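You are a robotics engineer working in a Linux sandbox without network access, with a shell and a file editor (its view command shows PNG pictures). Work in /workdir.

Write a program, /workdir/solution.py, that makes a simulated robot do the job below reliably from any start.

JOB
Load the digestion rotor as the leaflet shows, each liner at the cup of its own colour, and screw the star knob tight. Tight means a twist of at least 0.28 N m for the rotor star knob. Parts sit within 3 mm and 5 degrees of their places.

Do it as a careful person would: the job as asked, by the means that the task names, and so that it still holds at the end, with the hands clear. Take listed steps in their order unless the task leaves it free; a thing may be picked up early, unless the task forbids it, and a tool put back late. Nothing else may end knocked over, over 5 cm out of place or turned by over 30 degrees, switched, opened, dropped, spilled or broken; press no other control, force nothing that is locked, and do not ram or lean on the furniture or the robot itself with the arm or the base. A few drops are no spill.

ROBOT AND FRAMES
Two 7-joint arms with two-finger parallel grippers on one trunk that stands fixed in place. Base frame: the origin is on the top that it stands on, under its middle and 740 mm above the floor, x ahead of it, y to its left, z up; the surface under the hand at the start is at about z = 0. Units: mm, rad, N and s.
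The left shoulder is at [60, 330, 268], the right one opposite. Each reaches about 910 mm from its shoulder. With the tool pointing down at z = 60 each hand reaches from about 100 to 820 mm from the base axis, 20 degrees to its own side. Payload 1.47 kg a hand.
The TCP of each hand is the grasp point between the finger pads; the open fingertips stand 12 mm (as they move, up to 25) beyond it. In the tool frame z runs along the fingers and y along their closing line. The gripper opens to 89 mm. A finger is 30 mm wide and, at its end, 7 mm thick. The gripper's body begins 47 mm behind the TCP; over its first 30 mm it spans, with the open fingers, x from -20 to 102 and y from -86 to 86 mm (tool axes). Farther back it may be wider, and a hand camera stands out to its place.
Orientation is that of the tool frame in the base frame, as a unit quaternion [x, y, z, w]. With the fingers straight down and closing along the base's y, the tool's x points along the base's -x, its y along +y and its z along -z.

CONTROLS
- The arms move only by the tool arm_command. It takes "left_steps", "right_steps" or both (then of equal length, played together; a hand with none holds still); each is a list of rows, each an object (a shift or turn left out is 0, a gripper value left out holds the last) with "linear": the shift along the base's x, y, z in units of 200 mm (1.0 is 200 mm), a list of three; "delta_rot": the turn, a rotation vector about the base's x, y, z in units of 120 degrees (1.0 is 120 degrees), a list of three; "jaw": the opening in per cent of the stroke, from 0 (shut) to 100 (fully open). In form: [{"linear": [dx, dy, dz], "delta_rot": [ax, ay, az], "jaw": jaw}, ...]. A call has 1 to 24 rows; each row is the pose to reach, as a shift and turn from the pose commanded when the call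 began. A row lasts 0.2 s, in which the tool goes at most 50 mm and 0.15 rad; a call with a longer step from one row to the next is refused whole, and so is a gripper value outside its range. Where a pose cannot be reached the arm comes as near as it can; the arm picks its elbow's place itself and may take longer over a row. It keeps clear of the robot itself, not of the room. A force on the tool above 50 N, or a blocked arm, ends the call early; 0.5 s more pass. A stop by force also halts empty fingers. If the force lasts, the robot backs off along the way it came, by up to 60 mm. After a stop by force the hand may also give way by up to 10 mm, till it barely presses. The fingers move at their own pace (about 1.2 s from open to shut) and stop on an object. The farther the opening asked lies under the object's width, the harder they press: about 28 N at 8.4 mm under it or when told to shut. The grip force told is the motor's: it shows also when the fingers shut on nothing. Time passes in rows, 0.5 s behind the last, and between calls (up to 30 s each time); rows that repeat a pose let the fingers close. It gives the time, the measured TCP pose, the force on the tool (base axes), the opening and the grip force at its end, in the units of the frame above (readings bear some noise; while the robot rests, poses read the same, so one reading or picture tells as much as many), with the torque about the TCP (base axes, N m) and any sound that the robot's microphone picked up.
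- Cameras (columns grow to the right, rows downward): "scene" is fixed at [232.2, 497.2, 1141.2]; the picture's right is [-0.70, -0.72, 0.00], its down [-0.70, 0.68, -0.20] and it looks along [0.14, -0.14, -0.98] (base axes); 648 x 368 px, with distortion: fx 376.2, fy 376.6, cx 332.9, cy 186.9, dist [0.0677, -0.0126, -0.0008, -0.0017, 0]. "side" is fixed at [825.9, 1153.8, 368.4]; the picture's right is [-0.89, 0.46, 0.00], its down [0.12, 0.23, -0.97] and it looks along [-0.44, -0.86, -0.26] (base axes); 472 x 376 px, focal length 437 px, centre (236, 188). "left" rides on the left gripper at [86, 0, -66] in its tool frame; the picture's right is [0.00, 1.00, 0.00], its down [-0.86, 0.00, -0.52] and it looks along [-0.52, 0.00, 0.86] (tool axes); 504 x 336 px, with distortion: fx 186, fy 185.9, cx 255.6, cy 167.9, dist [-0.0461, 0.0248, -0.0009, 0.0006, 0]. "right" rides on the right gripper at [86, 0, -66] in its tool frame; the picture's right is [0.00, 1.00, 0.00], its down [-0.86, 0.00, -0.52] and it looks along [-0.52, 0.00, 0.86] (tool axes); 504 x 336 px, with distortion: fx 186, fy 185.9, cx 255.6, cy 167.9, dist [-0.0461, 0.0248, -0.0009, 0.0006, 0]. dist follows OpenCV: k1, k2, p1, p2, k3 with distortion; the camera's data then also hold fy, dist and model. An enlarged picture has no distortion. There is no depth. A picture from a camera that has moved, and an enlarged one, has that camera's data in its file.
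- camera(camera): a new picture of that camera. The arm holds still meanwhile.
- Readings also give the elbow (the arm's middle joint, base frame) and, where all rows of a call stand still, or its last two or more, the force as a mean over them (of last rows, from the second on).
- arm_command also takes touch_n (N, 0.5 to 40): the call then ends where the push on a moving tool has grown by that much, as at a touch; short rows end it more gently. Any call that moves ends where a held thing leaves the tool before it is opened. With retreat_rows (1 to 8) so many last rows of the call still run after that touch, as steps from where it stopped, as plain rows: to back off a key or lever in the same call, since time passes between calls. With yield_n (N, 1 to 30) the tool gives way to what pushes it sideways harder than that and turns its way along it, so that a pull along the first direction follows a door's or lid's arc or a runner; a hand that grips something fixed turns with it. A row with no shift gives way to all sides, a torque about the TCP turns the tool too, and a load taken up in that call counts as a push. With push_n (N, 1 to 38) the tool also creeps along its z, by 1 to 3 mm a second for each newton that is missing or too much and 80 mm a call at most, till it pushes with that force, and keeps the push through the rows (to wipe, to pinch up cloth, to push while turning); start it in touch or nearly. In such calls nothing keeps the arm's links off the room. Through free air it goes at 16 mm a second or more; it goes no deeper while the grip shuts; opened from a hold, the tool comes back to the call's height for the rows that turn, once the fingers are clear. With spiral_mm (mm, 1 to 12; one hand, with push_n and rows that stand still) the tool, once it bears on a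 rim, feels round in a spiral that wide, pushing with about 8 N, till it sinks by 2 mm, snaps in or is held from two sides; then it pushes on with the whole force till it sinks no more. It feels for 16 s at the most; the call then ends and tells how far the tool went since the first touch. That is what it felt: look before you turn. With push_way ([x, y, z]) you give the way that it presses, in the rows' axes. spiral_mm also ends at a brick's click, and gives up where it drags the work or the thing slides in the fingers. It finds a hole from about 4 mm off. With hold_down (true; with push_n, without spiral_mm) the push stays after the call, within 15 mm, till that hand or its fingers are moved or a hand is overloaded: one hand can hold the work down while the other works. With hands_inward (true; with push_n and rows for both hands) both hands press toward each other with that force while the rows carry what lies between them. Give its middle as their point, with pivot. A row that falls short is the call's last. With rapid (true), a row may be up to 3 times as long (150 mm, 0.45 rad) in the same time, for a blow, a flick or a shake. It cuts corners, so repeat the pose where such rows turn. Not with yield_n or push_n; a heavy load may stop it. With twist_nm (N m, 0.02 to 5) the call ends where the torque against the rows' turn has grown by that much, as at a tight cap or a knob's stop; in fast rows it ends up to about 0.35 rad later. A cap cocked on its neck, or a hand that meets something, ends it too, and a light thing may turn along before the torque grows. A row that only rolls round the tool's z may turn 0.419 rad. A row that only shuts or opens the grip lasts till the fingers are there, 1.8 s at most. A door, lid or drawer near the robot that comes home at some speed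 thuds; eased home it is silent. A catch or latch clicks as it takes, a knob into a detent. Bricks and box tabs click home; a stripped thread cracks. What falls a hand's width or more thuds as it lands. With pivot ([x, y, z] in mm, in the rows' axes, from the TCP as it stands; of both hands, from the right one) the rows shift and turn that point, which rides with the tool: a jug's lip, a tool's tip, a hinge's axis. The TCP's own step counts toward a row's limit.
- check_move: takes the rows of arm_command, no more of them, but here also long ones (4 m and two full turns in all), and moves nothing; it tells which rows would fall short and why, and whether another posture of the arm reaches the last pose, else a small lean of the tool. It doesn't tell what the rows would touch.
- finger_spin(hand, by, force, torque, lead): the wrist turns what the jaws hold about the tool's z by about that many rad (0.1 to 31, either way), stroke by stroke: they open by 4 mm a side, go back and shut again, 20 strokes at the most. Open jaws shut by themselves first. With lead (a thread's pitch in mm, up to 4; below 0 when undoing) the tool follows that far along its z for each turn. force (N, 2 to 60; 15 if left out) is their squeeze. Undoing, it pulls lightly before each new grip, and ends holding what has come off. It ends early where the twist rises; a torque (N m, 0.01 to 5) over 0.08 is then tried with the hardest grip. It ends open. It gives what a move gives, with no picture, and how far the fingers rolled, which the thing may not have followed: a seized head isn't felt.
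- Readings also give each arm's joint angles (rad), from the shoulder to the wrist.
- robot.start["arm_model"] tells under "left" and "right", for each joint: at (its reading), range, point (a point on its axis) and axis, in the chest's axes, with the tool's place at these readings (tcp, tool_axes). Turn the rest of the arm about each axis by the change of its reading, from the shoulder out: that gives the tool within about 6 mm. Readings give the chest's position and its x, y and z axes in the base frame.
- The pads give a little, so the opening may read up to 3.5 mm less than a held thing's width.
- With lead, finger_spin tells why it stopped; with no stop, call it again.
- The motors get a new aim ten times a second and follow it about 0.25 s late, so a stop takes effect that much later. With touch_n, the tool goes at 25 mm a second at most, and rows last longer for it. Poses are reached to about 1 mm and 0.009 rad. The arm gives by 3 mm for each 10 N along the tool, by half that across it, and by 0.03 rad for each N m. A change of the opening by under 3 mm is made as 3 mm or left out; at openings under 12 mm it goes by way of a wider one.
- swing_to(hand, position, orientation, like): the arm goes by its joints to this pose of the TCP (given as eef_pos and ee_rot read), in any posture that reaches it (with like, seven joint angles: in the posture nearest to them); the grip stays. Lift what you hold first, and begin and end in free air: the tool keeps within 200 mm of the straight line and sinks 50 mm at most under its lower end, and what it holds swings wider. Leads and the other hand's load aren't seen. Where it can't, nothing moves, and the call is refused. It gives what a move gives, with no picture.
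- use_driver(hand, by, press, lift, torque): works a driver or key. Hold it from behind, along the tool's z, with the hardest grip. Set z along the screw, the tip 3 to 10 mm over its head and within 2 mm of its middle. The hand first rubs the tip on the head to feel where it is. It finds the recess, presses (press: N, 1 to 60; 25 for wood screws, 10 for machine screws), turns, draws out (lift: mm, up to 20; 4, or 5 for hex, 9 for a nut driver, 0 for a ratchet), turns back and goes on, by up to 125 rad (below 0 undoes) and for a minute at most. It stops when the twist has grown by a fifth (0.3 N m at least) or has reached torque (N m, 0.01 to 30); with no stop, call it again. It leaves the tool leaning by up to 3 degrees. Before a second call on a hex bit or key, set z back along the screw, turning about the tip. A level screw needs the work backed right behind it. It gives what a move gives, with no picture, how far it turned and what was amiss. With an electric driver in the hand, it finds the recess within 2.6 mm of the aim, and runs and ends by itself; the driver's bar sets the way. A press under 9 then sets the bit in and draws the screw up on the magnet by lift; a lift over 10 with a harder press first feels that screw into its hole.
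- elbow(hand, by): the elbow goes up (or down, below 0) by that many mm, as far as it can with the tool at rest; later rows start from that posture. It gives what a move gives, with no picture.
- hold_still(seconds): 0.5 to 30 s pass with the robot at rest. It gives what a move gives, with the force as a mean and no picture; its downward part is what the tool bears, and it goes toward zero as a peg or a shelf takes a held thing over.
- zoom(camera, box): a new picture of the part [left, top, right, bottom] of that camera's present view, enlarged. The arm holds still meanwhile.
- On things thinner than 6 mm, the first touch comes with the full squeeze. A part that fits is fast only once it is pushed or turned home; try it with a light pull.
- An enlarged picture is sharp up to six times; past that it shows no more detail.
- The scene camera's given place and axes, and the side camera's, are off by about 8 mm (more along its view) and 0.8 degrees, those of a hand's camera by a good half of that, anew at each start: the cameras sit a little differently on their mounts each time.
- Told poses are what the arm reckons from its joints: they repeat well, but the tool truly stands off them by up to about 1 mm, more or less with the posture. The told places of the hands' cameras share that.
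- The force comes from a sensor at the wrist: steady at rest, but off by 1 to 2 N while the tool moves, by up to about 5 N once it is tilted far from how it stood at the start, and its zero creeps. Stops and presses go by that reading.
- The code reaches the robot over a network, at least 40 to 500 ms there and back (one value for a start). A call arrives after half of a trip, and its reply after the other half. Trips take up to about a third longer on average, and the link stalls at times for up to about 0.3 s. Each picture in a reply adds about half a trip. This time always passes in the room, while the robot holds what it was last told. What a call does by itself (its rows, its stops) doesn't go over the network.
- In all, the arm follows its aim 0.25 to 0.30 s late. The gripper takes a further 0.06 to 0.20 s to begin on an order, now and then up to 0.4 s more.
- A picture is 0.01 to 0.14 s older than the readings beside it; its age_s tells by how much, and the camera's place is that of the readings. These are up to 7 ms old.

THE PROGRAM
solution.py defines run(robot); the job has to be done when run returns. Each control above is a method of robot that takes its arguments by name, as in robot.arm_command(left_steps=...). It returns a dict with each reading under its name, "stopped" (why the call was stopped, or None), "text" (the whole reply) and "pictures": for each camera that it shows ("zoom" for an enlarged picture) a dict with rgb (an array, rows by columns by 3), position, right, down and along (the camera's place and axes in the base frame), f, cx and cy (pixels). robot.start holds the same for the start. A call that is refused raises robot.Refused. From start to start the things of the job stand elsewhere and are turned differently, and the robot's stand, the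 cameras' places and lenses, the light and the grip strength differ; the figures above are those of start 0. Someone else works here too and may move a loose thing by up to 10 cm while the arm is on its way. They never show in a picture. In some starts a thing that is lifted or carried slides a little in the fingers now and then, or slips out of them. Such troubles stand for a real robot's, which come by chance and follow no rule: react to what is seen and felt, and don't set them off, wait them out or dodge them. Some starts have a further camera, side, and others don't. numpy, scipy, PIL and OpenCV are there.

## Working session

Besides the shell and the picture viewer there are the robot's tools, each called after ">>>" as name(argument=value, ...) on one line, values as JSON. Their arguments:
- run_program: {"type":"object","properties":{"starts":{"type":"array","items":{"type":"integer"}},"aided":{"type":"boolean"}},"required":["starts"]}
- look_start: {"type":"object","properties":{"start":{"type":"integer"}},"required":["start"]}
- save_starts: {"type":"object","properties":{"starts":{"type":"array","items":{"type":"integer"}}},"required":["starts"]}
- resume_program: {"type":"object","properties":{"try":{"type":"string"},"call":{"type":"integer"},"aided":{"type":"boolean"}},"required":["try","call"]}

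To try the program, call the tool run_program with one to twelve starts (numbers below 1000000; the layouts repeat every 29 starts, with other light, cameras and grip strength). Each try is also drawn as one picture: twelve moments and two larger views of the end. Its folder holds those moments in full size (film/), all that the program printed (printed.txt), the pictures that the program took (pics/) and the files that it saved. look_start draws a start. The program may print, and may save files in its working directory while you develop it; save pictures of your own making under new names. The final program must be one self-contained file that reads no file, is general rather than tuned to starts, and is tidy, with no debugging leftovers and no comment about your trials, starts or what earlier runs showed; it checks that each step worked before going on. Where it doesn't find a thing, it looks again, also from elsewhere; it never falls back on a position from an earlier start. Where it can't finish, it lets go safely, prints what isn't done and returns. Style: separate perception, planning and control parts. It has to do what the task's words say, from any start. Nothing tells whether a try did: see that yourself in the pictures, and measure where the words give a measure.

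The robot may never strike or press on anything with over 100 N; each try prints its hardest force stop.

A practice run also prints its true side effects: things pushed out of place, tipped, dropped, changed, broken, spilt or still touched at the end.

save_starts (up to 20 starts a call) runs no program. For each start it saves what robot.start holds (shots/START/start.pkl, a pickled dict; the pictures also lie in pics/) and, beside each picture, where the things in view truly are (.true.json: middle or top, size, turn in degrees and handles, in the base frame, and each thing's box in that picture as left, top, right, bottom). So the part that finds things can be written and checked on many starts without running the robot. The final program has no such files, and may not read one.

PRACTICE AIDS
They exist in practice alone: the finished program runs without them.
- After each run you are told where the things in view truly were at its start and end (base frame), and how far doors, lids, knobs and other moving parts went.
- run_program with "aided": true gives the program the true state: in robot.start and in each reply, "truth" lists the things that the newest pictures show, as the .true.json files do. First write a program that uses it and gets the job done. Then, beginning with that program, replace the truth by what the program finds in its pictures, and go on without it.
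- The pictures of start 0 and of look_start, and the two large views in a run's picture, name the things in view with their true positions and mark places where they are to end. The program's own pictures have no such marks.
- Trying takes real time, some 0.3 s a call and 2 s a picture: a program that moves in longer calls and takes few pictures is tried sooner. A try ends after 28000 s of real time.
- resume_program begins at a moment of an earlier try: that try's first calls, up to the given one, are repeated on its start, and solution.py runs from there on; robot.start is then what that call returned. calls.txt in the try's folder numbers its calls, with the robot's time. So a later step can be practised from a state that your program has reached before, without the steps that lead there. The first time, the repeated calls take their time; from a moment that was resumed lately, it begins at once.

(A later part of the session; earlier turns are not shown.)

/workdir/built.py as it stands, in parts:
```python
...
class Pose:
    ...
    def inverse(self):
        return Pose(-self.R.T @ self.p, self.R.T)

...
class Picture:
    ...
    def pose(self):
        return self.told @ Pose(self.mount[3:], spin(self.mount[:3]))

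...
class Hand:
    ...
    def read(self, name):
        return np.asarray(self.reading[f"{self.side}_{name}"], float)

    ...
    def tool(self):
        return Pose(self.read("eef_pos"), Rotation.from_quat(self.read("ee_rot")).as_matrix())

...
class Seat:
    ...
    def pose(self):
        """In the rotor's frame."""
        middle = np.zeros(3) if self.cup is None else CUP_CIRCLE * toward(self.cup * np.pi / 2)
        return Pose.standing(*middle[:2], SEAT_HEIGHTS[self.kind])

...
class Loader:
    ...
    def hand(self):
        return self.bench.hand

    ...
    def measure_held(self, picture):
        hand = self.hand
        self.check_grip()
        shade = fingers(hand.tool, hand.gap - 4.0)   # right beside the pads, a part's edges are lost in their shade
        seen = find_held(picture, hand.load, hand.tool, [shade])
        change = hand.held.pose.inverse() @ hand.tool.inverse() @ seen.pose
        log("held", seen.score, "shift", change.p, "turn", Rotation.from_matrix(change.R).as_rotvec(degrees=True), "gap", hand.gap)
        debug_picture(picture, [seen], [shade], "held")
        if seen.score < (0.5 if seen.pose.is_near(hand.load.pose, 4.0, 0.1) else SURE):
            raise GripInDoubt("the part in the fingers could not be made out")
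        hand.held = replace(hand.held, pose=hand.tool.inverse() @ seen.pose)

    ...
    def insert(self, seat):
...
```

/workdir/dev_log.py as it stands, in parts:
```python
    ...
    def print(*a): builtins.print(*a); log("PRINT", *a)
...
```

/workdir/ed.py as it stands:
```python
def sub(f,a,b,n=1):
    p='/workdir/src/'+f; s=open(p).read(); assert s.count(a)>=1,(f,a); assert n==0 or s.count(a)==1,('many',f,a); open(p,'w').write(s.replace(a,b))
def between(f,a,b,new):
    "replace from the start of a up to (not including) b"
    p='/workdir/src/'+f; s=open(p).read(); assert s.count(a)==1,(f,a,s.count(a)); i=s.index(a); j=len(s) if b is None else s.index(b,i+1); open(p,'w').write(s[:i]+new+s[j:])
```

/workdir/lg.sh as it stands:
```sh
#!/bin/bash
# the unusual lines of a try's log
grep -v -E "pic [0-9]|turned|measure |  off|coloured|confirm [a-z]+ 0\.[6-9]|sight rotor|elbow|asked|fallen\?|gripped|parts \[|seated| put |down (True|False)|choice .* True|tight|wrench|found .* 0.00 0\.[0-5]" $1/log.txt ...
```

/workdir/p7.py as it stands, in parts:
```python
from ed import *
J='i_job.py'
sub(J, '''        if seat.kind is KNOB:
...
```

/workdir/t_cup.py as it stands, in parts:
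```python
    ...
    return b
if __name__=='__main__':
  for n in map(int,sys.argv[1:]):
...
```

>>> run_program(starts=[39,1010])

```text
start 39: the program ran to its end; ended at 805 s after 475 calls; force stops 0; side effects: none; picture: runs/029_start39/film.png
truly, at the start (base frame, mm): digestion rotor middle [268.0, -314.0, 84.0], turned -85.0 degrees; pressure sleeve middle [55.0, -191.0, 42.0], turned -14.0 degrees; red banded liner middle [516.0, -553.0, 52.0], turned 91.0 degrees; liner lid middle [480.0, 27.0, 14.0], turned 24.0 degrees; pressure sleeve middle [441.0, -254.0, 42.0], turned -38.0 degrees; yellow banded liner middle [327.0, -488.0, 52.0], turned -135.0 degrees; liner lid middle [119.0, -125.0, 14.0], turned 67.0 degrees; pressure sleeve middle [402.0, -151.0, 42.0], turned -97.0 degrees; green banded liner middle [408.0, -521.0, 52.0], turned -70.0 degrees; liner lid middle [407.0, -408.0, 14.0], turned -27.0 degrees; pressure sleeve middle [222.0, -75.0, 42.0], turned 65.0 degrees; blue banded liner middle [246.0, -536.0, 52.0], turned -107.0 degrees; liner lid middle [244.0, -605.0, 14.0], turned 75.0 degrees; rotor clamping cross middle [142.0, 82.0, 15.0], turned -20.0 degrees; rotor star knob middle [448.0, -665.0, 11.0], turned 23.0 degrees; leaflet middle [592.0, -295.0, 133.0], turned -92.0 degrees
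truly, at the end (base frame, mm): digestion rotor middle [268.0, -314.0, 84.0], turned -85.0 degrees; pressure sleeve middle [311.0, -350.0, 56.0], turned -114.0 degrees; red banded liner middle [225.0, -277.0, 66.0], turned -89.0 degrees; liner lid middle [305.0, -271.0, 124.0], turned -5.0 degrees; pressure sleeve middle [305.0, -272.0, 56.0], turned -63.0 degrees; yellow banded liner middle [232.0, -357.0, 66.0], turned 138.0 degrees; liner lid middle [312.0, -349.0, 124.0], turned -16.0 degrees; pressure sleeve middle [225.0, -278.0, 56.0], turned -37.0 degrees; green banded liner middle [311.0, -349.0, 66.0], turned -49.0 degrees; liner lid middle [232.0, -357.0, 124.0], turned -87.0 degrees; pressure sleeve middle [232.0, -357.0, 56.0], turned -100.0 degrees; blue banded liner middle [305.0, -272.0, 66.0], turned -47.0 degrees; liner lid middle [226.0, -277.0, 124.0], turned -145.0 degrees; rotor clamping cross middle [268.0, -314.0, 138.0], turned -85.0 degrees; rotor star knob middle [268.0, -314.0, 164.0], turned 80.0 degrees; leaflet middle [592.0, -295.0, 133.0], turned -92.0 degrees
sleeve at the red cup: a move was stopped: stopped in row 2 (right hand): the held thing left the tool; the commanded pose is now the measured one
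The rotor is loaded and the knob tightened to 0.43 N m.
real 415 s, cpu 48 s, calls 475

start 1010: the program ran to its end; ended at 904 s after 464 calls; force stops 0; side effects: none; picture: runs/029_start1010/film.png
truly, at the start (base frame, mm): digestion rotor middle [301.0, 229.0, 84.0], turned -135.0 degrees; pressure sleeve middle [600.0, 281.0, 42.0], turned 31.0 degrees; red banded liner middle [250.0, -113.0, 52.0], turned -49.0 degrees; liner lid middle [522.0, 612.0, 14.0], turned -144.0 degrees; pressure sleeve middle [516.0, 364.0, 42.0], turned 11.0 degrees; yellow banded liner middle [175.0, 152.0, 52.0], turned 137.0 degrees; liner lid middle [422.0, 291.0, 14.0], turned -41.0 degrees; pressure sleeve middle [547.0, 199.0, 42.0], turned -76.0 degrees; green banded liner middle [365.0, 88.0, 52.0], turned 123.0 degrees; liner lid middle [264.0, 21.0, 14.0], turned 101.0 degrees; pressure sleeve middle [449.0, 152.0, 42.0], turned -124.0 degrees; blue banded liner middle [202.0, -15.0, 52.0], turned 138.0 degrees; liner lid middle [130.0, 247.0, 14.0], turned -117.0 degrees; rotor clamping cross middle [770.0, 377.0, 15.0], turned -95.0 degrees; rotor star knob middle [126.0, -98.0, 11.0], turned 156.0 degrees; leaflet middle [550.0, -19.0, 133.0], turned -136.0 degrees
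truly, at the end (base frame, mm): digestion rotor middle [301.0, 229.0, 84.0], turned -135.0 degrees; pressure sleeve middle [245.0, 228.0, 56.0], turned -130.0 degrees; red banded liner middle [300.0, 285.0, 66.0], turned 139.0 degrees; liner lid middle [245.0, 228.0, 124.0], turned 66.0 degrees; pressure sleeve middle [301.0, 285.0, 56.0], turned 87.0 degrees; yellow banded liner middle [245.0, 228.0, 66.0], turned 52.0 degrees; liner lid middle [302.0, 172.0, 124.0], turned -72.0 degrees; pressure sleeve middle [358.0, 228.0, 56.0], turned -66.0 degrees; green banded liner middle [302.0, 172.0, 66.0], turned 113.0 degrees; liner lid middle [301.0, 285.0, 124.0], turned 171.0 degrees; pressure sleeve middle [301.0, 172.0, 56.0], turned -174.0 degrees; blue banded liner middle [358.0, 228.0, 66.0], turned -165.0 degrees; liner lid middle [358.0, 228.0, 124.0], turned -57.0 degrees; rotor clamping cross middle [301.0, 229.0, 138.0], turned 135.0 degrees; rotor star knob middle [301.0, 229.0, 164.0], turned -157.0 degrees; leaflet middle [550.0, -19.0, 133.0], turned -136.0 degrees
The rotor is loaded and the knob tightened to 0.46 N m.
real 455 s, cpu 36 s, calls 464
```

```bash
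cd /workdir; ./lg.sh runs/029_start39; echo; ./lg.sh runs/029_start1010; cat dev_drop.py
```

```text
 13 calibration right [7.79 5.06 0.99] [4.07 1.93 6.76] 0.17 [0.91 0.91 0.92 0.90]
 65     [call 65 arm_command] stopped in row 2 (right hand): the held thing left the tool; the commanded pose is now the measured one 
 65 PRINT sleeve at the red cup: a move was stopped: stopped in row 2 (right hand): the held thing left the tool; the commanded pose is now the measured one
 65 lost at [220.94 -74.73  54.61] 30.00
395   twisted [-1.59 -1.71  8.6 ] [-1.7  0.5  2.7]
398 knob off axis [ -0.28  -0.36 161.19]
399 knob off axis [ -0.31  -0.26 161.12]
473 knob off axis [ -0.29   0.36 152.58]

 13 calibration left [-2.84  4.99  2.75] [-0.69  4.29 -0.96] 0.21 [0.92 0.91 0.91 0.89]
374   twisted [-1.88 -1.16  8.41] [-6.1 -0.1  3.7]
377 knob off axis [ -0.37  -0.57 161.06]
378 knob off axis [ -0.31  -0.57 161.07]
462 knob off axis [  0.01   0.   152.37]
# development only: lets parts go in mid-air, to practise the recovery
_D = {"left": None, "rng": None, "count": 0}
_P, _MOST = 0.3, 5
_pick, _play = Loader.pick, Hand.play
def pick(self, plan):
    if _D["rng"] is None: _D["rng"] = np.random.default_rng(int(abs(self.bench.robot.start["left_eef_pos"][0] * 100 + self.bench.rotor.pose.p[0].round())))
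    _D["left"] = _D["rng"].uniform(40, 620) if _D["rng"].random() < _P and _D["count"] < _MOST else None
    _pick(self, plan)
def play(self, tools, **options):
    if self.held is None or _D["left"] is None or options: return _play(self, tools, **options)
    gone = np.cumsum(np.linalg.norm(np.diff([self.tool.p] + [t.p for t in tools], axis=0), axis=1))
    if gone[-1] < _D["left"]:
        _D["left"] -= gone[-1]
        return _play(self, tools)
    k = int(np.searchsorted(gone, _D["left"])); _D["left"] = None; _D["count"] += 1
    if k > 6: _play(self, tools[:k - 4]); tools, k = tools[k - 4:], 4
    rows = self.rows(tools[:k + 3])
    for row in rows[max(k - 1, 0):]: row["jaw"] = min(100.0, 100 * (self.width + 14) / FULL_GAP)
    self.call("arm_command", **{self.side + "_steps": rows})
    print("INDUCED DROP of", self.held.kind.name, self.load.pose.p.round())
    self.set_gap(self.width - 10)
    return "the held thing left the tool"
Loader.pick, Hand.play = pick, play
```

```bash
cd /workdir; cat src/c_outline.py
```

```text
# ---- Outlines, and their fit to a picture ---------------------------------------------

def flanks(radius, bottom, top, count, eye):
    """Points and tangents along the two silhouette lines of an upright cylinder."""
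    aside = np.arccos(min(radius / max(np.hypot(eye[0], eye[1]), 1e-6), 1.0))
    feet = radius * toward(heading(eye) + np.array([aside, -aside]))
    points = (feet[:, None] + np.linspace(bottom, top, count)[:, None] * UP).reshape(-1, 3)
    return points, np.tile(UP, (len(points), 1))


def lobes(radius, depth, z, count):
    """Points and tangents round a five-lobed outline."""
    angles = np.arange(count) * 2 * np.pi / count
    radii = (radius + depth * np.cos(5 * angles))[:, None]
    tangents = radii * toward(angles + np.pi / 2) - 5 * depth * np.sin(5 * angles)[:, None] * toward(angles)
    return radii * toward(angles) + z * UP, tangents / np.linalg.norm(tangents, axis=1, keepdims=True)


RIMS = {SLEEVE: ((20.0, 84, 50), (17.5, 84, 50), (20.0, 0, 36), (17.5, 0, 36)),   # radius, height, points
        LINER: ((16.0, 104, 46), (13.6, 104, 46), (16.0, 100.4, 24), (16.0, 85.4, 30), (15.6, 0, 36)),
        LID: ((17.6, 13, 50), (18.0, 8.5, 40), (9.0, 13, 32), (7.5, 28, 26), (11.3, 0, 36), (12.6, 8, 20))}
FLANKS = {SLEEVE: ((20.0, 4, 80),), LINER: ((16.0, 6, 99),), LID: ((9.0, 14, 25), (12.6, 2.5, 7), (18.0, 9, 12))}   # radius, bottom, top


def edges_of(kind, eye):
    """The edges of a thing in its own frame, hidden ones included, for a camera at `eye`."""
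    quarters = np.arange(4) * np.pi / 2

    def endwise(z):
        return abs(unit(eye - z * UP)[2])

    if kind in RIMS:
        spacing = (1.5 if kind is LID else 3.0) * (1 + 1.3 * endwise(kind.height / 2) ** 2)
        return ([arc(radius, z, int(count * min(0.15 + 1.6 * endwise(z), 0.35 + 0.65 * endwise(z)))) for radius, z, count in RIMS[kind]]
                + [flanks(radius, bottom, top, int((top - bottom) / spacing) + 2, eye) for radius, bottom, top in FLANKS[kind]])
    if kind is CROSS:
        rings = [(angle, CUP_CIRCLE * toward(angle)) for angle in quarters]
        return ([arc(24.0, 30, 48), arc(5.4, 30, 24)] + [arc(9.7, 10, 16, centre) for _, centre in rings]
                + [arc(19.0, 10, 20, centre, angle, 4.6) for angle, centre in rings])
    if kind is KNOB:
        top = [lobes(20.2, 1.7, 21.3, 80), lobes(4.9, 0.4, 21.3, 25)]
        return top if unit(eye)[2] > 0.5 else top + [lobes(20.2, 1.7, 7, 80), arc(10.0, 0, 30), flanks(20.2, 8, 20, 8, eye)]
    cups = [(centre, heading(eye - centre)) for centre in CUP_CIRCLE * toward(quarters)]
    return ([arc(PLATE_RADIUS, PLATE_TOP, 60), arc(PLATE_RADIUS, 0, 20, middle=heading(eye), span=2.0),
             arc(SPINDLE_TIP, SPINDLE_TOP, 24)]
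            + [arc(CUP_OUTER, PLATE_TOP, 16, centre, facing, 2.6) for centre, facing in cups]
            + [arc(CUP_OUTER, CUP_TOP, 24, centre, facing + np.pi, 3.5) for centre, facing in cups]
            + [arc(CUP_INNER, CUP_TOP, 24, centre, facing, 3.5) for centre, facing in cups])


def hidden(points, eye, things, shrink=0.8):
    """Which points lie behind one of the things, seen from `eye`."""
    blocked = np.zeros(len(points), bool)
    for thing in things:
        back = thing.pose.inverse()
        start = back.place(points)
        ray = back.place(eye) - start
        rise = np.where(np.abs(ray[:, 2]) < 1e-6, 1e-6, ray[:, 2])
        for x, y, radius, bottom, top in thing.kind.solids:
            ends = (np.array([[bottom + shrink], [top - shrink]]) - start[:, 2]) / rise
            first, last = np.maximum(ends.min(0), 0), np.minimum(ends.max(0), 1)
            offset = start[:, :2] - [x, y]
            nearest = np.clip(-(offset * ray[:, :2]).sum(1) / ((ray[:, :2] ** 2).sum(1) + 1e-9), first, last)
            blocked |= (first < last) & (np.linalg.norm(offset + nearest[:, None] * ray[:, :2], axis=1) < radius - shrink)
    return blocked


def outline(picture, thing, others):
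    """The edge points and tangents of a thing that the camera can see, in the thing's frame."""
    eye = picture.pose.p
    points, tangents = map(np.vstack, zip(*edges_of(thing.kind, thing.pose.inverse().place(eye))))
    visible = ~hidden(thing.pose.place(points), eye, [thing, *others])
    return points[visible], tangents[visible]


def edge_normals(picture, pose, points, tangents):
    pixels = picture.project(pose.place(points))
    along = picture.project(pose.place(points + 0.2 * tangents)) - pixels
    along /= np.linalg.norm(along, axis=1, keepdims=True) + 1e-9
    return pixels, np.column_stack([-along[:, 1], along[:, 0]])


def outline_scores(picture, thing, others, shifts, step):
    """How well the picture's edges follow the thing's outline, up to 1, for each shift of the thing."""
    points, tangents = outline(picture, thing, others)
    if len(points) < 20:
        return np.zeros(len(shifts))
    _, normals = edge_normals(picture, thing.pose, points, tangents)
    doubled = np.column_stack([normals[:, 0] ** 2 - normals[:, 1] ** 2, 2 * normals[:, 0] * normals[:, 1]])
    field_ = picture.edge_directions(0.5 * step * picture.scale(thing.pose.place(points.mean(0))))
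    found = sample(field_, picture.project(thing.pose.place(points)[None] + shifts[:, None]))
    return (found * doubled).sum(2).mean(1)


def slide_to_fit(picture, thing, others, reach, step, turns=(np.eye(3),), axes=np.eye(3)[:2]):
    """The best place of a thing among shifts along two axes and turns about its middle."""
    steps = np.arange(-round(reach / step), round(reach / step) + 1) * step
    shifts = np.array(list(itertools.product(steps, steps))) @ axes
    best = replace(thing, score=-1.0)
    for turned in map(thing.turned, turns):
        scores = outline_scores(picture, turned, others, shifts, step)
        if scores.max() > best.score:
            best = replace(turned.shifted(shifts[scores.argmax()]), score=float(scores.max()))
    return best


def settle(picture, thing, others, reach, any_yaw=False):
    """The place of a thing with known height and tilt to about half a mm, from a guess within `reach`."""
    yaws = np.arange(0, thing.kind.period, 0.08) if any_yaw else np.linspace(-0.1, 0.1, 5)
    for step in (3.0, 1.5, 0.5)[int(reach < 10):]:
        turns = [turn(yaw) for yaw in (yaws if thing.kind.period or thing.toppled else [0])]
        thing = slide_to_fit(picture, thing, others, reach, step, turns)
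        reach, yaws = step, np.linspace(-0.06, 0.06, 7)
    return thing


def settle_at_any_depth(picture, thing, others, reach, depth):
    """Like settle, for a camera whose distance from the thing is in doubt by `depth`."""
    ray = unit(thing.pose.p - picture.pose.p)
    return max((settle(picture, thing.shifted(shift * ray), others, reach)
                for shift in np.arange(-depth, depth + 1, 3.0)), key=lambda thing: thing.score)


def nearest_edges(picture, thing, others, width):
    """Outline points, each with the strongest edge within `width` mm of it, its normal, and pixels per mm."""
    points, tangents = outline(picture, thing, others)
    pixels, normals = edge_normals(picture, thing.pose, points, tangents)
    scale = picture.scale(thing.middle)
    half = max(round(width * scale), 2) + 1
    across = np.arange(-half, half + 0.1, 0.5)
    profiles = sample(picture.smooth(0.8), pixels[:, None] + across[None, :, None] * normals[:, None])
    slopes = np.linalg.norm(profiles[:, 2:] - profiles[:, :-2], axis=2)
    peak, rows = slopes[:, 1:-1].argmax(1) + 1, np.arange(len(points))
    before, at, after = slopes[rows, peak - 1], slopes[rows, peak], slopes[rows, peak + 1]
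    offsets = across[peak + 1] + 0.25 * (before - after) / np.minimum(before - 2 * at + after, -1e-9)
    good = picture.inside(pixels, half + 1) & (at >= before) & (at >= after) & (at > 0.025)
    return points[good], (pixels + offsets[:, None] * normals)[good], normals[good], scale


def robust_solve(residuals, x, slack, softness, rounds):
    """Gauss-Newton steps on residuals in mm with outliers played down; x is drawn to 0 by its slack."""
    for _ in range(rounds):
        r = residuals(x)
        if len(r) < 12:
            break
        jacobian = np.column_stack([(residuals(x + delta) - r) / 1e-4 for delta in 1e-4 * np.eye(len(x))])
        weights = 3.0 / (1 + (r / softness) ** 2)
        weighted = jacobian.T * weights
        x = x - np.linalg.solve(weighted @ jacobian + np.diag(slack ** -2), weighted @ r + x / slack ** 2)
    return x


ON_TABLE = np.array([1e-4, 1e-4, 0.3, 20.0, 20.0, 1e-3])   # how far a pose may turn and shift, in its own axes
STANDING = np.array([1e-4, 1e-4, 0.3, 20.0, 20.0, 0.5])
LEANING = np.array([0.02, 0.02, 0.3, 20.0, 20.0, 1.0])
UPRIGHT = np.array([1e-4, 1e-4, 0.3, 20.0, 20.0, 20.0])
SLIDING = np.array([0.01, 0.01, 0.1, 0.2, 20.0, 20.0])
HELD = np.array([0.03, 0.03, 0.3, 20.0, 20.0, 20.0])
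FREE = np.array([0.3, 0.3, 0.3, 20.0, 20.0, 20.0])
MOUNT_SLACK = np.array([0.01, 0.01, 0.01, 5.0, 5.0, 10.0])
POSTURE_SLACK = 0.3


def nudged(pose, x):
    return pose @ Pose(x[3:6], spin(x[:3]))


def fit_pose(picture, thing, others, slack, frame=None):
    """The pose of a thing to a fraction of a pixel, from a guess within a mm. The slack is in `frame`, or else in its own."""
    x, frame = np.zeros(6), frame or thing.pose
    within = frame.inverse() @ thing.pose
    slack = slack if thing.kind.period else slack * [1, 1, 1e-3, 1, 1, 1]
    for width in (1.2, 0.8, 0.5, 0.4):
        points, edges, normals, scale = nearest_edges(picture, replace(thing, pose=nudged(frame, x) @ within), others, width)

        def residuals(x):
            return ((picture.project((nudged(frame, x) @ within).place(points)) - edges) * normals).sum(1) / scale

        x = robust_solve(residuals, x, slack, max(width / 3, 0.4 / scale), 2)
    thing = replace(thing, pose=nudged(frame, x) @ within)
    return replace(thing, score=float(outline_scores(picture, thing, others, np.zeros((1, 3)), 0.5)[0]))


def fit_mount(sightings, first, riders):
    """Corrects a camera's mount from pictures of one standing thing, each with the thing as it appears in it.

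    `riders` are the things on it, in its frame. Returns the thing where it truly stands, and the median misfit of its edges in mm.
    """
    pictures = [picture for picture, _ in sightings]
    mount = pictures[0].mount
    matches = [nearest_edges(picture, thing, carried(thing.pose, riders), 0.8) for picture, thing in sightings]
    slack = np.concatenate([ON_TABLE, MOUNT_SLACK, np.full(3 * len(pictures), POSTURE_SLACK)])
    x = np.zeros(len(slack))

    def poses(x):
        mount[:] = x[6:12]
        return [nudged(first.pose, x).shifted(shift) for shift in x[12:].reshape(-1, 3)]

    def residuals(x):
        return np.concatenate([((picture.project(pose.place(points)) - edges) * normals).sum(1) / scale
                               for picture, pose, (points, edges, normals, scale) in zip(pictures, poses(x), matches)])

    for softness in (20.0, 2.0, 0.5):
        x = robust_solve(residuals, x, slack, softness, 2)
    for width in (0.8, 0.5):
        matches = [nearest_edges(picture, replace(first, pose=pose), carried(pose, riders), width)
                   for picture, pose in zip(pictures, poses(x))]
        x = robust_solve(residuals, x, slack, width / 3, 2)
    misfit = float(np.median(np.abs(residuals(x))))
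    return replace(first, pose=nudged(first.pose, x)), misfit


def find_loaded_rotor(picture, rotor, riders, colours):
    """The rotor with these things on it, which may have been shifted and turned since it was last seen."""
    found = settle(picture, rotor, carried(rotor.pose, riders), 15.0)
    if found.score > 0.45:
        return found
    found = max(found, settle(picture, rotor, carried(rotor.pose, riders), 120.0, any_yaw=True), key=lambda thing: thing.score)
    votes = np.zeros(4)
    for cup, centre in enumerate(CUP_CIRCLE * toward(np.arange(4) * np.pi / 2)):
        points = found.pose.place(arc((CUP_OUTER + CUP_INNER) / 2, CUP_TOP, 36, centre)[0])
        points = points[~hidden(points, picture.pose.p, carried(found.pose, riders))]
        hue, saturation = hue_and_saturation(sample(picture.rgb, picture.project(np.vstack([points, found.top]))))
        for colour in hue_gaps(hue[saturation > 0.4]).argmin(1):
            votes[(cup - colours.index(list(HUES)[colour])) % 4] += 1
    return replace(found, pose=found.pose @ Pose.standing(0, 0, yaw=votes.argmax() * np.pi / 2))


def find_held(picture, part, tool, others):
    """A held part. It may have slid down between the pads since it was last seen or, more seldom, have turned there."""
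    closing = tool.R[:, 1]
    sideways = unit(np.cross(closing, UP))
    pads = Pose(tool.p, np.column_stack([sideways, closing, np.cross(sideways, closing)]))
    expected = max(len(outline(picture, part, others)[0]), 1)

    def slid(part, reach, step):
        drops, sides = np.arange(-reach, reach + 0.1, step), np.arange(-1.5, 1.6, step)
        shifts = np.array(list(itertools.product([0.0], sides, drops))) @ pads.R.T
        return part.shifted(shifts[outline_scores(picture, part, others, shifts, step).argmax()])

    def merit(found):
        """The score, marked down for a pose that shows fewer edges and so is easier to fit."""
        return 0.35 + (found.score - 0.35) * min(len(outline(picture, found, others)[0]) / expected, 1.0)

    best = fit_pose(picture, slid(part, 2.5, 0.5), others, SLIDING, pads)
    if best.score < 0.8:
        lower = [slid(slid(part.shifted(-drop * pads.R[:, 2]), 6.0, 1.5), 2.0, 0.5) for drop in (8, 20, 32)]
        best = max([best] + [fit_pose(picture, guess, others, SLIDING, pads) for guess in lower], key=merit)
    if best.score < 0.8:
        plane, twists = pads.R.T[[0, 2]], (-0.1, -0.05, 0.0, 0.05, 0.1) if part.kind is CROSS else (0.0,)
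        other = max((slide_to_fit(picture, part.shifted(-10 * UP), others, 18.0, 1.5, [spin(tilt * closing) @ turn(twist)], plane)
                     for tilt in np.linspace(-0.32, 0.32, 13) for twist in twists), key=merit)
        other = max((slide_to_fit(picture, other, others, 2.5, 0.5, [spin(tilt * closing)], plane)
                     for tilt in np.linspace(-0.06, 0.06, 7)), key=merit)
        other = fit_pose(picture, other, others, HELD)
        if merit(other) > merit(best) + 0.07:
            best = other
    return best


def shown_share(picture, thing, others):
    """The share of a thing's outline that is in the picture and behind none of the others."""
    points = outline(picture, thing, others)[0]
    return picture.inside(picture.project(thing.pose.place(points))).sum() / max(len(outline(picture, thing, [])[0]), 1)


# ---- Finding the loose parts ----------------------------------------------------------

DARK_MIDDLES = {  # each part shows a dark disc in a lighter ring: height, disc radius, ring radii, least contrast
    SLEEVE: (84, 15, 17.5, 21, 0.15), LINER: (104, 11, 13.5, 16.5, 0.1), LID: (19, 7, 12.5, 17, 0.2),
    KNOB: (18, 16, 26, 32, 0.25), CROSS: (8, 36, 78, 92, 0.1)}


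def band_colour(picture, liner, others):
    """The colour of a liner's band, or None where the picture doesn't show it."""
    eye = picture.pose.p
    near = heading(liner.pose.inverse().place(eye))
    points = liner.pose.place(np.vstack([arc(16.0, z, 7, middle=near, span=1.2)[0] for z in (90, 93, 96)]))
    points = points[~hidden(points, eye, [liner, *others])]
    rgb = picture.colour(points) if len(points) > 10 else None
    if rgb is None:
        return None
    hue, saturation = hue_and_saturation(rgb)
    gaps = hue_gaps(hue)
    return list(HUES)[gaps.argmin()] if saturation > 0.38 and gaps.min() < 25 else None


SURFACES = {  # rings (radius, height) on a part, by their colour
    SLEEVE: {"brown": ((20, 8), (20, 30), (20, 54), (20, 76), (18.7, 0), (18.7, 84))},
    LINER: {"white": ((16, 8), (16, 30), (16, 54), (16, 78), (8, 0)), "band": ((16, 90), (16, 96))},
    LID: {"white": ((15, 8), (15, 13), (18, 10.5), (12.5, 3), (7, 0)), "black": ((9, 19), (9, 24), (4, 28))},
    KNOB: {"black": ((14, 7), (14, 21), (6, 0), (21.5, 14))},
    CROSS: {"blue": ((15, 30), (15, 0), (24, 20))}}


def surface_match(picture, thing):
    """The share of a part's surface that has the right colour, for the colour that does worst."""
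    table = np.median(picture.rgb[::8, ::8].mean(2))
    shares = []
    for name, rings in SURFACES[thing.kind].items():
        points = thing.pose.place(np.vstack([arc(radius, z, 16)[0] for radius, z in rings]))
        facing = distance_to(thing, points + 2.4 * unit(points - picture.pose.p)) < -1.1
        pixels = picture.project(points[facing & ~hidden(points, picture.pose.p, [thing])])
        if picture.inside(pixels).sum() > 3:
            rgb = sample(picture.rgb, pixels[picture.inside(pixels)])
            (hue, saturation), light = hue_and_saturation(rgb), rgb.mean(1) / table
            right = {"brown": (12 < hue) & (hue < 44) & (saturation > 0.35), "white": (saturation < 0.25) & (light > 0.85),
                     "band": (hue_gaps(hue) < [14, 9, 25, 20]).any(1) & (saturation > 0.38), "black": light < 0.65,
                     "blue": (170 < hue) & (hue < 250) & (saturation > 0.15) & (light < 0.9)}
            shares.append(right[name].mean())
    return min(shares, default=0.0)


def coloured_like(picture, thing):
    """Whether a thing's surfaces have the colours of its kind."""
    def shade(radius, z):
        rgb = picture.colour(thing.pose.place(arc(radius, z, 24)[0]))
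        return (np.nan,) * 3 if rgb is None else (*hue_and_saturation(rgb), rgb.mean() + 5)

    if thing.toppled:
        return surface_match(picture, thing) > 0.5
    if thing.kind is SLEEVE:
        return any(12 < hue < 48 and saturation > 0.3 for hue, saturation, _ in (shade(18.7, 84), shade(15.0, 84)))
    if thing.kind is LINER:
        _, saturation, light = shade(14.8, 104)
        return saturation < 0.33 and light > 1.1 * shade(10.5, 104)[2] and light > 0.85 * shade(24, 104)[2]
    if thing.kind is LID:
        _, saturation, light = shade(15.0, 13)
        return saturation < 0.33 and light > 1.5 * shade(4.0, 28)[2] and light > 0.8 * shade(26, 0)[2]
    if thing.kind is KNOB:
        _, saturation, light = shade(12.0, 21)
        return saturation < 0.35 and 1.35 * light < shade(33, 10)[2]
    hue, saturation, light = shade(15.0, 30)
    return 170 < hue < 250 and saturation > 0.1 and 1.15 * light < shade(85, 0)[2]


def find_parts(picture, kinds, centre, reach, others, could_stand):
    """Parts of these kinds that stand on the table round `centre`, best first."""
    step, found = 2.5, []
    light = picture.smooth(0.6 * picture.scale(np.array([centre[0], centre[1], 50.0]))).mean(2)
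    for kind in kinds:
        height, disc, inner, outer, least = DARK_MIDDLES[kind]
        grid = table_grid(centre, reach + outer, step, height)
        pixels = picture.project(grid)
        contrast = cv2.filter2D(sample(light, np.clip(pixels, 0, picture.size - 1)), -1,
                                ring_kernel(step, (0, disc, -1.0), (inner, outer, 1.0)))
        peaks = (contrast == cv2.dilate(contrast, np.ones((9, 9)))) & (contrast > least) & picture.inside(pixels, 4)
        spots, strengths = grid[peaks], contrast[peaks]
        plausible = could_stand(spots * [1, 1, 0]) & ~hidden(spots, picture.pose.p, others)
        plausible &= level_distance(spots, centre) <= reach
        for spot in spots[plausible][np.argsort(-strengths[plausible])][:25]:
            part = Thing(kind, Pose.standing(spot[0], spot[1]))
            part = settle(picture, part, others, {CROSS: 21.0, KNOB: 7.5}.get(kind, 4.5), any_yaw=True)
            if part.score > 0.2 and coloured_like(picture, part):
                found.append(part)
    found.sort(key=lambda part: -part.score)
    eye, distinct = picture.pose.p, []
    for part in found:
        if not hidden(part.pose.place([part.kind.height * 0.9 * UP]), eye, distinct, -3.0)[0]:
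            distinct.append(replace(part, colour=band_colour(picture, part, others) if part.kind is LINER else None))
    return distinct


# ---- Finding parts that have fallen ---------------------------------------------------

RESTS = {  # how a part may lie on the table: tilt in degrees, height of its middle
    SLEEVE: ((90, 20), (90, 50)), LINER: ((90, 16), (90, 48)), LID: ((0, 26), (53, 17), (124, 14), (180, 14)),
    KNOB: ((0, 22), (90, 20), (180, 11)), CROSS: ((0, 22), (15, 30))}
PERCHES = tuple(itertools.product(range(0, 181, 30), (40, 90, 140, 185)))   # and on the rotor
TILE = 80.0


def tilted_turns(kind, tilt, step):
    """Orientations with this tilt, between which no point of a part moves by more than a few steps."""
    angle = 2.5 * step / np.hypot(kind.height / 2, kind.radius)
    azimuths = np.linspace(0, 2 * np.pi, int(2 * np.pi * np.sin(tilt) / angle) + 1, endpoint=False)
    twists = np.arange(0, kind.period, angle) if kind is CROSS else [0.0]
    return [turn(azimuth) @ spin([0.0, tilt, 0.0]) @ turn(twist) for azimuth in azimuths for twist in twists]


def find_fallen(picture, kind, centre, reach, rests, could_lie):
    """Rough poses of a part that lies round `centre` in one of these ways, best first."""
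    step = 4.0 if kind.long or kind is CROSS else 2.7
    shifts = table_grid((0, 0), TILE / 2 - step / 2, step, 0.0).reshape(-1, 3)
    tiles = table_grid(centre, TILE * (reach // TILE), TILE, 0.0).reshape(-1, 3)
    found = []
    for tile, (tilt, height) in itertools.product(tiles[level_distance(tiles, centre) <= reach], rests):
        middle = tile + height * UP
        free = shifts[picture.inside(picture.project(middle + shifts), 6) & could_lie(middle + shifts)]
        if len(free) == 0 or kind is SLEEVE and tilt > 90 or kind is CROSS and tilt > 60:
            continue
        for R in tilted_turns(kind, np.radians(tilt), step):
            part = Thing(kind, Pose(middle - R @ (kind.height / 2 * UP), R))
            scores = outline_scores(picture, part, [], free, step)
            found.append(replace(part.shifted(free[scores.argmax()]), score=float(scores.max())))
    found.sort(key=lambda part: -part.score)
    found = [replace(part, score=part.score * surface_match(picture, part)) for part in found[:600]]
    hints = []
    for part in sorted(found, key=lambda part: -part.score):
        alike = [hint for hint in hints if np.linalg.norm(hint.middle - part.middle) < 25]
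        if part.score > 0.17 and len(alike) < 2 and all(hint.pose.R[:, 2] @ part.pose.R[:, 2] < 0.85 for hint in alike):
            hints.append(part)
    return hints


def credit(part, others):
    """A part's score, less what it loses by reaching into the table or into other things."""
    skin = thing_skin(part)
    depth = max([4.0 - part.lowest] + [-distance_to(other, skin).min() for other in others])
    return part.score - 0.03 * max(depth - 7.0, 0.0)


def rested(part, eye):
    """The part where it would look much the same from `eye`, but rest on the table."""
    off_square = wrap(part.pose.tilt, np.pi / 2)
    if abs(off_square) < 0.3:
        part = part.turned(spin(-off_square * toward(heading(part.pose.R[:, 2]) + np.pi / 2))).facing(UP)
    ray = part.middle - eye
    return part.shifted(-part.lowest * ray / ray[2])


def settle_fallen(picture, part, others, reach):
    """The pose of a part that may lie any way, on the table or on other things, from a rough guess."""
    eye, across = picture.pose.p, picture.pose.R.T[:2]
    for step in (4.0, 3.0, 2.0, 1.5, 1.0, 0.7):
        angle = step / np.hypot(part.kind.height / 2, part.kind.radius) * 1.5
        twists = (-angle, 0, angle) if part.kind.period else (0,)
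        turns = [spin(part.pose.R @ vector) for vector in itertools.product((-angle, 0, angle), (-angle, 0, angle), twists)]
        part = max((slide_to_fit(picture, part.shifted(depth * unit(part.middle - eye)), others, reach, step, turns, across)
                    for depth in (-5 * step, 0, 5 * step)), key=lambda found: credit(found, others))
        reach = step
    free = fit_pose(picture, part, others, FREE)
    lying = settle(picture, rested(free, eye), others, 4.5)
    part = lying if credit(lying, others) > credit(free, others) - 0.07 else free
    return replace(part.facing(UP), score=credit(part, others))


def find_again(picture, part, others, reach):
    """A part that doesn't stand on the table: as it was last seen if that still fits well, or else nearby."""
    same = fit_pose(picture, settle(picture, part, others, 3.0), others, HELD)
    same = replace(same, score=credit(same, others))
    return same if same.score > 0.65 else max(same, settle_fallen(picture, part, others, reach), key=lambda found: found.score)
```

```bash
cd /workdir; python3 - <<'E'
from ed import *
sub('i_job.py',"        change = hand.held.pose.inverse() @ hand.tool.inverse() @ seen.pose\n","        change = hand.held.pose.inverse() @ hand.tool.inverse() @ seen.pose  # dev\n")
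E
cat > build.py <<'E'
import glob,sys,re
def source(extra=()):
    return ''.join(open(f).read() for f in sorted(glob.glob('/workdir/src/*.py')))+''.join('\n\n'+open('/workdir/'+f).read() for f in extra)
def final():
    lines=[l for l in source().split('\n') if not re.match(r'\s*(if [^:]*: )?(log|debug_picture)\(',l) and not l.endswith('# dev')]
    return re.sub(r'\n{4,}','\n\n\n','\n'.join(lines))
def load():
    import os; t='/workdir/.built%d'%os.getpid(); open(t,'w').write(source()); os.replace(t,'/workdir/built.py')
    import importlib; sys.path.insert(0,'/workdir'); return importlib.import_module('built')
if __name__=='__main__':
    open('/workdir/solution.py','w').write((source(sys.argv[1:]) if sys.argv[1:] else final()).rstrip('\n')+'\n')
E
python3 build.py; python3 -m py_compile solution.py; python3 -m pyflakes solution.py 2>&1 | head; wc solution.py; grep -n "log(\|debug" solution.py; awk 'length>130' solution.py | wc -l;  awk 'length>120' solution.py | wc -l
python3 - <<'E'
import ast,re
src=open('/workdir/solution.py').read(); t=ast.parse(src)
names=set()
for n in ast.walk(t):
    if isinstance(n,(ast.FunctionDef,ast.ClassDef)): names.add(n.name)
    elif isinstance(n,ast.Name) and isinstance(n.ctx,ast.Store): names.add(n.id)
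    elif isinstance(n,ast.Attribute) and isinstance(n.ctx,ast.Store): names.add(n.attr)
    elif isinstance(n,ast.alias): names.add(n.asname or n.name)
    elif isinstance(n,ast.arg): names.add(n.arg)
print([n for n in names if len(re.findall(r'\b'+n+r'\b',src))<2])
for f in ast.walk(t):
    if isinstance(f,ast.FunctionDef):
        st={n.id for n in ast.walk(f) if isinstance(n,ast.Name) and isinstance(n.ctx,ast.Store)}|{a.arg for a in f.args.args}
        ld={n.id for n in ast.walk(f) if isinstance(n,ast.Name) and isinstance(n.ctx,ast.Load)}
        if st-ld-{'_','self'}: print(f.name,st-ld-{'_','self'})
E
cp solution.py final_candidate.py; python3 build.py dev_log.py dev_drop.py
```

```text
python3.13: No module named pyflakes
  2340  13836 116100 solution.py
281:            self._maps[key] = np.log(blurred + 20)
11
43
['__str__', '__matmul__']
```

>>> run_program(starts=[62,64,49,56])

```text
start 62: the program crashed; ended at 201 s after 124 calls; force stops 0; side effects: none; picture: runs/030_start62/film.png
truly, at the start (base frame, mm): digestion rotor middle [263.0, 273.0, 84.0], turned 152.0 degrees; pressure sleeve middle [559.0, 261.0, 42.0], turned 129.0 degrees; red banded liner middle [95.0, -30.0, 52.0], turned 14.0 degrees; liner lid middle [455.0, 187.0, 14.0], turned -34.0 degrees; pressure sleeve middle [481.0, 125.0, 42.0], turned -132.0 degrees; yellow banded liner middle [140.0, 132.0, 52.0], turned 84.0 degrees; liner lid middle [489.0, 237.0, 14.0], turned -40.0 degrees; pressure sleeve middle [414.0, 477.0, 42.0], turned -141.0 degrees; green banded liner middle [277.0, -21.0, 52.0], turned -131.0 degrees; liner lid middle [402.0, 68.0, 14.0], turned -89.0 degrees; pressure sleeve middle [345.0, 119.0, 42.0], turned 149.0 degrees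; blue banded liner middle [175.0, 21.0, 52.0], turned -97.0 degrees; liner lid middle [204.0, 83.0, 14.0], turned -169.0 degrees; rotor clamping cross middle [502.0, 378.0, 15.0], turned 25.0 degrees; rotor star knob middle [158.0, -89.0, 11.0], turned -35.0 degrees; leaflet middle [487.0, -45.0, 133.0], turned -135.0 degrees
truly, at the end (base frame, mm): digestion rotor middle [263.0, 273.0, 84.0], turned 152.0 degrees; pressure sleeve middle [559.0, 261.0, 42.0], turned 129.0 degrees; red banded liner middle [95.0, -30.0, 52.0], turned 14.0 degrees; liner lid middle [455.0, 187.0, 14.0], turned -34.0 degrees; pressure sleeve middle [209.0, 257.0, 56.0], turned 64.0 degrees; yellow banded liner middle [140.0, 132.0, 52.0], turned 84.0 degrees; liner lid middle [489.0, 237.0, 14.0], turned -40.0 degrees; pressure sleeve middle [279.0, 219.0, 56.0], turned 177.0 degrees; green banded liner middle [277.0, -21.0, 52.0], turned -131.0 degrees; liner lid middle [402.0, 68.0, 14.0], turned -89.0 degrees; pressure sleeve middle [247.0, 326.0, 56.0], turned -104.0 degrees; blue banded liner middle [175.0, 21.0, 52.0], turned -97.0 degrees; liner lid middle [204.0, 83.0, 14.0], turned -169.0 degrees; rotor clamping cross middle [502.0, 378.0, 15.0], turned 25.0 degrees; rotor star knob middle [158.0, -89.0, 11.0], turned -35.0 degrees; leaflet middle [487.0, -45.0, 133.0], turned -135.0 degrees
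INDUCED DROP of sleeve [279. 218.  71.]
sleeve at the blue cup: a move was stopped: the held thing left the tool
real 108 s, cpu 25 s, calls 124
Traceback (most recent call last):
  File "solution.py", line 2417, in run
    try: _run(Spy())
         ~~~~^^^^^^^
  File "solution.py", line 2373, in run
    loader.work()
    ~~~~~~~~~~~^^
  File "solution.py", line 1864, in work
    self.load(seat)
    ~~~~~~~~~^^^^^^
  File "solution.py", line 1882, in load
    self.inspect(seat)
    ~~~~~~~~~~~~^^^^^^
  File "solution.py", line 2236, in inspect
    part = self.sight(seat)
  File "solution.py", line 2226, in sight
    seen = self.measure_knob(picture, part) if seat.kind is KNOB else self.measure(picture, part, LEANING)
                                                                      ~~~~~~~~~~~~^^^^^^^^^^^^^^^^^^^^^^^^
  File "solution.py", line 2146, in measure
    seen = fit_pose(picture, settle(picture, thing, screens, 4.5), screens, slack)
  File "solution.py", line 616, in fit_pose
    points, edges, normals, scale = nearest_edges(picture, replace(thing, pose=nudged(frame, x) @ within), others, width)
                                    ~~~~~~~~~~~~~^^^^^^^^^^^^^^^^^^^^^^^^^^^^^^^^^^^^^^^^^^^^^^^^^^^^^^^^^^^^^^^^^^^^^^^^
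  File "solution.py", line 573, in nearest_edges
    profiles = sample(picture.smooth(0.8), pixels[:, None] + across[None, :, None] * normals[:, None])
  File "solution.py", line 306, in sample
    values = cv2.remap(image, padded, None, cv2.INTER_LINEAR)
cv2.error: OpenCV(4.12.0) /io/opencv/modules/imgproc/src/imgwarp.cpp:1703: error: (-215:Assertion failed) !_map1.empty() in function 'remap'

start 64: the program ran to its end; ended at 423 s after 257 calls; force stops 0; side effects: none; picture: runs/030_start64/film.png
truly, at the start (base frame, mm): digestion rotor middle [333.0, 281.0, 84.0], turned -4.0 degrees; pressure sleeve middle [94.0, 245.0, 42.0], turned 168.0 degrees; red banded liner middle [402.0, 52.0, 52.0], turned -44.0 degrees; liner lid middle [201.0, 568.0, 14.0], turned 46.0 degrees; pressure sleeve middle [166.0, 312.0, 42.0], turned -7.0 degrees; yellow banded liner middle [337.0, 112.0, 52.0], turned -136.0 degrees; liner lid middle [163.0, 227.0, 14.0], turned 8.0 degrees; pressure sleeve middle [258.0, 460.0, 42.0], turned -120.0 degrees; green banded liner middle [405.0, 137.0, 52.0], turned -53.0 degrees; liner lid middle [71.0, 154.0, 14.0], turned 60.0 degrees; pressure sleeve middle [510.0, 554.0, 42.0], turned -63.0 degrees; blue banded liner middle [268.0, 60.0, 52.0], turned -174.0 degrees; liner lid middle [457.0, -62.0, 14.0], turned 103.0 degrees; rotor clamping cross middle [248.0, 680.0, 15.0], turned -89.0 degrees; rotor star knob middle [230.0, -28.0, 11.0], turned -87.0 degrees; weighing paper box middle [628.0, -320.0, 25.0], turned -84.0 degrees
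truly, at the end (base frame, mm): digestion rotor middle [333.0, 281.0, 84.0], turned -4.0 degrees; pressure sleeve middle [375.0, 318.0, 56.0], turned -105.0 degrees; red banded liner middle [402.0, 52.0, 52.0], turned -44.0 degrees; pressure sleeve middle [163.0, 270.0, 20.0], turned 152.0 degrees; yellow banded liner middle [337.0, 112.0, 52.0], turned -136.0 degrees; liner lid middle [102.0, 187.0, 14.0], turned 2.0 degrees; pressure sleeve middle [291.0, 244.0, 56.0], turned 81.0 degrees; green banded liner middle [405.0, 137.0, 52.0], turned -53.0 degrees; liner lid middle [71.0, 154.0, 14.0], turned 60.0 degrees; pressure sleeve middle [296.0, 323.0, 56.0], turned -3.0 degrees; blue banded liner middle [268.0, 60.0, 52.0], turned -174.0 degrees; liner lid middle [457.0, -62.0, 14.0], turned 103.0 degrees; rotor clamping cross middle [248.0, 680.0, 15.0], turned -89.0 degrees; rotor star knob middle [230.0, -28.0, 11.0], turned -87.0 degrees
INDUCED DROP of sleeve [336. 266. 222.]
sleeve at the yellow cup: a move was stopped: the held thing left the tool
sleeve at the yellow cup: the arm can't reach the pose
sleeve at the yellow cup: the part is no longer where it was
sleeve at the yellow cup: the arm can't reach the pose
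sleeve at the yellow cup: the part is no longer where it was
sleeve at the yellow cup: the arm can't reach the pose
sleeve at the yellow cup: the part is no longer where it was
sleeve at the yellow cup: the arm can't reach the pose
sleeve at the yellow cup: the part is no longer where it was
sleeve at the yellow cup: the arm can't reach the pose
Stopped because 10 tries at one step failed. Not done: sleeve at the yellow cup, liner at the blue cup, liner at the red cup, liner at the green cup, liner at the yellow cup, lid at the blue cup, lid at the red cup, lid at the green cup, lid at the yellow cup, cross, knob, tightening the knob.
real 228 s, cpu 59 s, calls 257

start 49: the program ran to its end; ended at 1299 s after 811 calls; force stops 0; side effects: dr liner yellow was dropped, not set down; dr liner red was dropped, not set down; dr sleeve4 was dropped, not set down; dr plate was dropped, not set down; dr sleeve1 was dropped, not set down; picture: runs/030_start49/film.png
truly, at the start (base frame, mm): digestion rotor middle [332.0, 178.0, 84.0], turned -131.0 degrees; pressure sleeve middle [593.0, 343.0, 42.0], turned 132.0 degrees; red banded liner middle [217.0, 3.0, 52.0], turned -104.0 degrees; liner lid middle [268.0, 341.0, 14.0], turned 117.0 degrees; pressure sleeve middle [461.0, 281.0, 42.0], turned -51.0 degrees; yellow banded liner middle [161.0, 296.0, 52.0], turned -97.0 degrees; liner lid middle [562.0, 425.0, 14.0], turned 167.0 degrees; pressure sleeve middle [376.0, 363.0, 42.0], turned 58.0 degrees; green banded liner middle [231.0, 83.0, 52.0], turned 172.0 degrees; liner lid middle [170.0, 148.0, 14.0], turned 52.0 degrees; pressure sleeve middle [514.0, 497.0, 42.0], turned 142.0 degrees; blue banded liner middle [169.0,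 35.0, 52.0], turned -36.0 degrees; liner lid middle [101.0, 203.0, 14.0], turned -165.0 degrees; rotor clamping cross middle [711.0, 440.0, 15.0], turned -67.0 degrees; rotor star knob middle [60.0, 71.0, 11.0], turned -167.0 degrees; leaflet middle [604.0, 44.0, 133.0], turned -138.0 degrees
truly, at the end (base frame, mm): digestion rotor middle [332.0, 178.0, 84.0], turned -131.0 degrees; pressure sleeve middle [336.0, 123.0, 56.0], turned -128.0 degrees; red banded liner middle [328.0, 233.0, 66.0], turned 136.0 degrees; liner lid middle [329.0, 233.0, 124.0], turned 141.0 degrees; pressure sleeve middle [276.0, 175.0, 56.0], turned 142.0 degrees; yellow banded liner middle [276.0, 174.0, 66.0], turned 116.0 degrees; liner lid middle [276.0, 174.0, 124.0], turned 29.0 degrees; pressure sleeve middle [328.0, 234.0, 56.0], turned 151.0 degrees; green banded liner middle [335.0, 123.0, 66.0], turned 174.0 degrees; liner lid middle [336.0, 123.0, 124.0], turned 75.0 degrees; pressure sleeve middle [387.0, 182.0, 56.0], turned -142.0 degrees; blue banded liner middle [387.0, 181.0, 66.0], turned 18.0 degrees; liner lid middle [388.0, 181.0, 124.0], turned -113.0 degrees; rotor clamping cross middle [333.0, 178.0, 138.0], turned -42.0 degrees; rotor star knob middle [332.0, 178.0, 164.0], turned -176.0 degrees; leaflet middle [604.0, 44.0, 133.0], turned -138.0 degrees
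INDUCED DROP of sleeve [277. 174. 223.]
sleeve at the yellow cup: a move was stopped: the held thing left the tool
sleeve at the yellow cup: the part is not in its seat
sleeve at the yellow cup: the part is no longer where it was
INDUCED DROP of sleeve [478. 195. 152.]
sleeve at the green cup: a move was stopped: the held thing left the tool
INDUCED DROP of liner [276. 176. 132.]
liner at the yellow cup: a move was stopped: the held thing left the tool
INDUCED DROP of liner [293.  98. 222.]
liner at the red cup: a move was stopped: the held thing left the tool
INDUCED DROP of cross [578. 276. 221.]
cross: a move was stopped: the held thing left the tool
The rotor is loaded and the knob tightened to 0.45 N m.
real 829 s, cpu 119 s, calls 811

start 56: the program ran to its end; ended at 722 s after 381 calls; force stops 0; side effects: none; picture: runs/030_start56/film.png
truly, at the start (base frame, mm): digestion rotor middle [258.0, 253.0, 84.0], turned -42.0 degrees; pressure sleeve middle [475.0, 236.0, 42.0], turned -29.0 degrees; red banded liner middle [205.0, -140.0, 52.0], turned -137.0 degrees; liner lid middle [282.0, 81.0, 14.0], turned -112.0 degrees; pressure sleeve middle [451.0, 405.0, 42.0], turned 83.0 degrees; yellow banded liner middle [180.0, 106.0, 52.0], turned 103.0 degrees; liner lid middle [367.0, 159.0, 14.0], turned -73.0 degrees; pressure sleeve middle [587.0, 252.0, 42.0], turned -141.0 degrees; green banded liner middle [314.0, 14.0, 52.0], turned -71.0 degrees; liner lid middle [458.0, 311.0, 14.0], turned 124.0 degrees; pressure sleeve middle [611.0, 354.0, 42.0], turned -98.0 degrees; blue banded liner middle [62.0, 128.0, 52.0], turned 32.0 degrees; liner lid middle [445.0, 144.0, 14.0], turned -45.0 degrees; rotor clamping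 cross middle [554.0, 476.0, 15.0], turned 56.0 degrees; rotor star knob middle [207.0, -59.0, 11.0], turned 123.0 degrees; leaflet middle [550.0, -21.0, 133.0], turned -136.0 degrees
truly, at the end (base frame, mm): digestion rotor middle [258.0, 253.0, 84.0], turned -42.0 degrees; pressure sleeve middle [256.0, 309.0, 56.0], turned 46.0 degrees; red banded liner middle [928.0, 271.0, 16.0], turned 163.0 degrees; liner lid middle [291.0, 73.0, 14.0], turned -107.0 degrees; pressure sleeve middle [202.0, 249.0, 56.0], turned -52.0 degrees; yellow banded liner middle [180.0, 106.0, 52.0], turned 103.0 degrees; liner lid middle [367.0, 159.0, 14.0], turned -73.0 degrees; pressure sleeve middle [315.0, 256.0, 56.0], turned -127.0 degrees; green banded liner middle [314.0, 14.0, 52.0], turned -71.0 degrees; liner lid middle [458.0, 311.0, 14.0], turned 124.0 degrees; pressure sleeve middle [262.0, 197.0, 56.0], turned 176.0 degrees; blue banded liner middle [62.0, 128.0, 52.0], turned 32.0 degrees; liner lid middle [445.0, 144.0, 14.0], turned -45.0 degrees; rotor clamping cross middle [553.0, 477.0, 15.0], turned 56.0 degrees; rotor star knob middle [207.0, -59.0, 11.0], turned 123.0 degrees
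INDUCED DROP of liner [218. 225. 177.]
liner at the red cup: a move was stopped: the held thing left the tool
liner at the red cup: the part is no longer where it was
INDUCED DROP of liner [573. 296. 221.]
liner at the red cup: a move was stopped: the held thing left the tool
Stopped because no part was found for the liner at the red cup. Not done: liner at the red cup, liner at the blue cup, liner at the yellow cup, liner at the green cup, lid at the red cup, lid at the blue cup, lid at the yellow cup, lid at the green cup, cross, knob, tightening the knob.
real 626 s, cpu 293 s, calls 381
```

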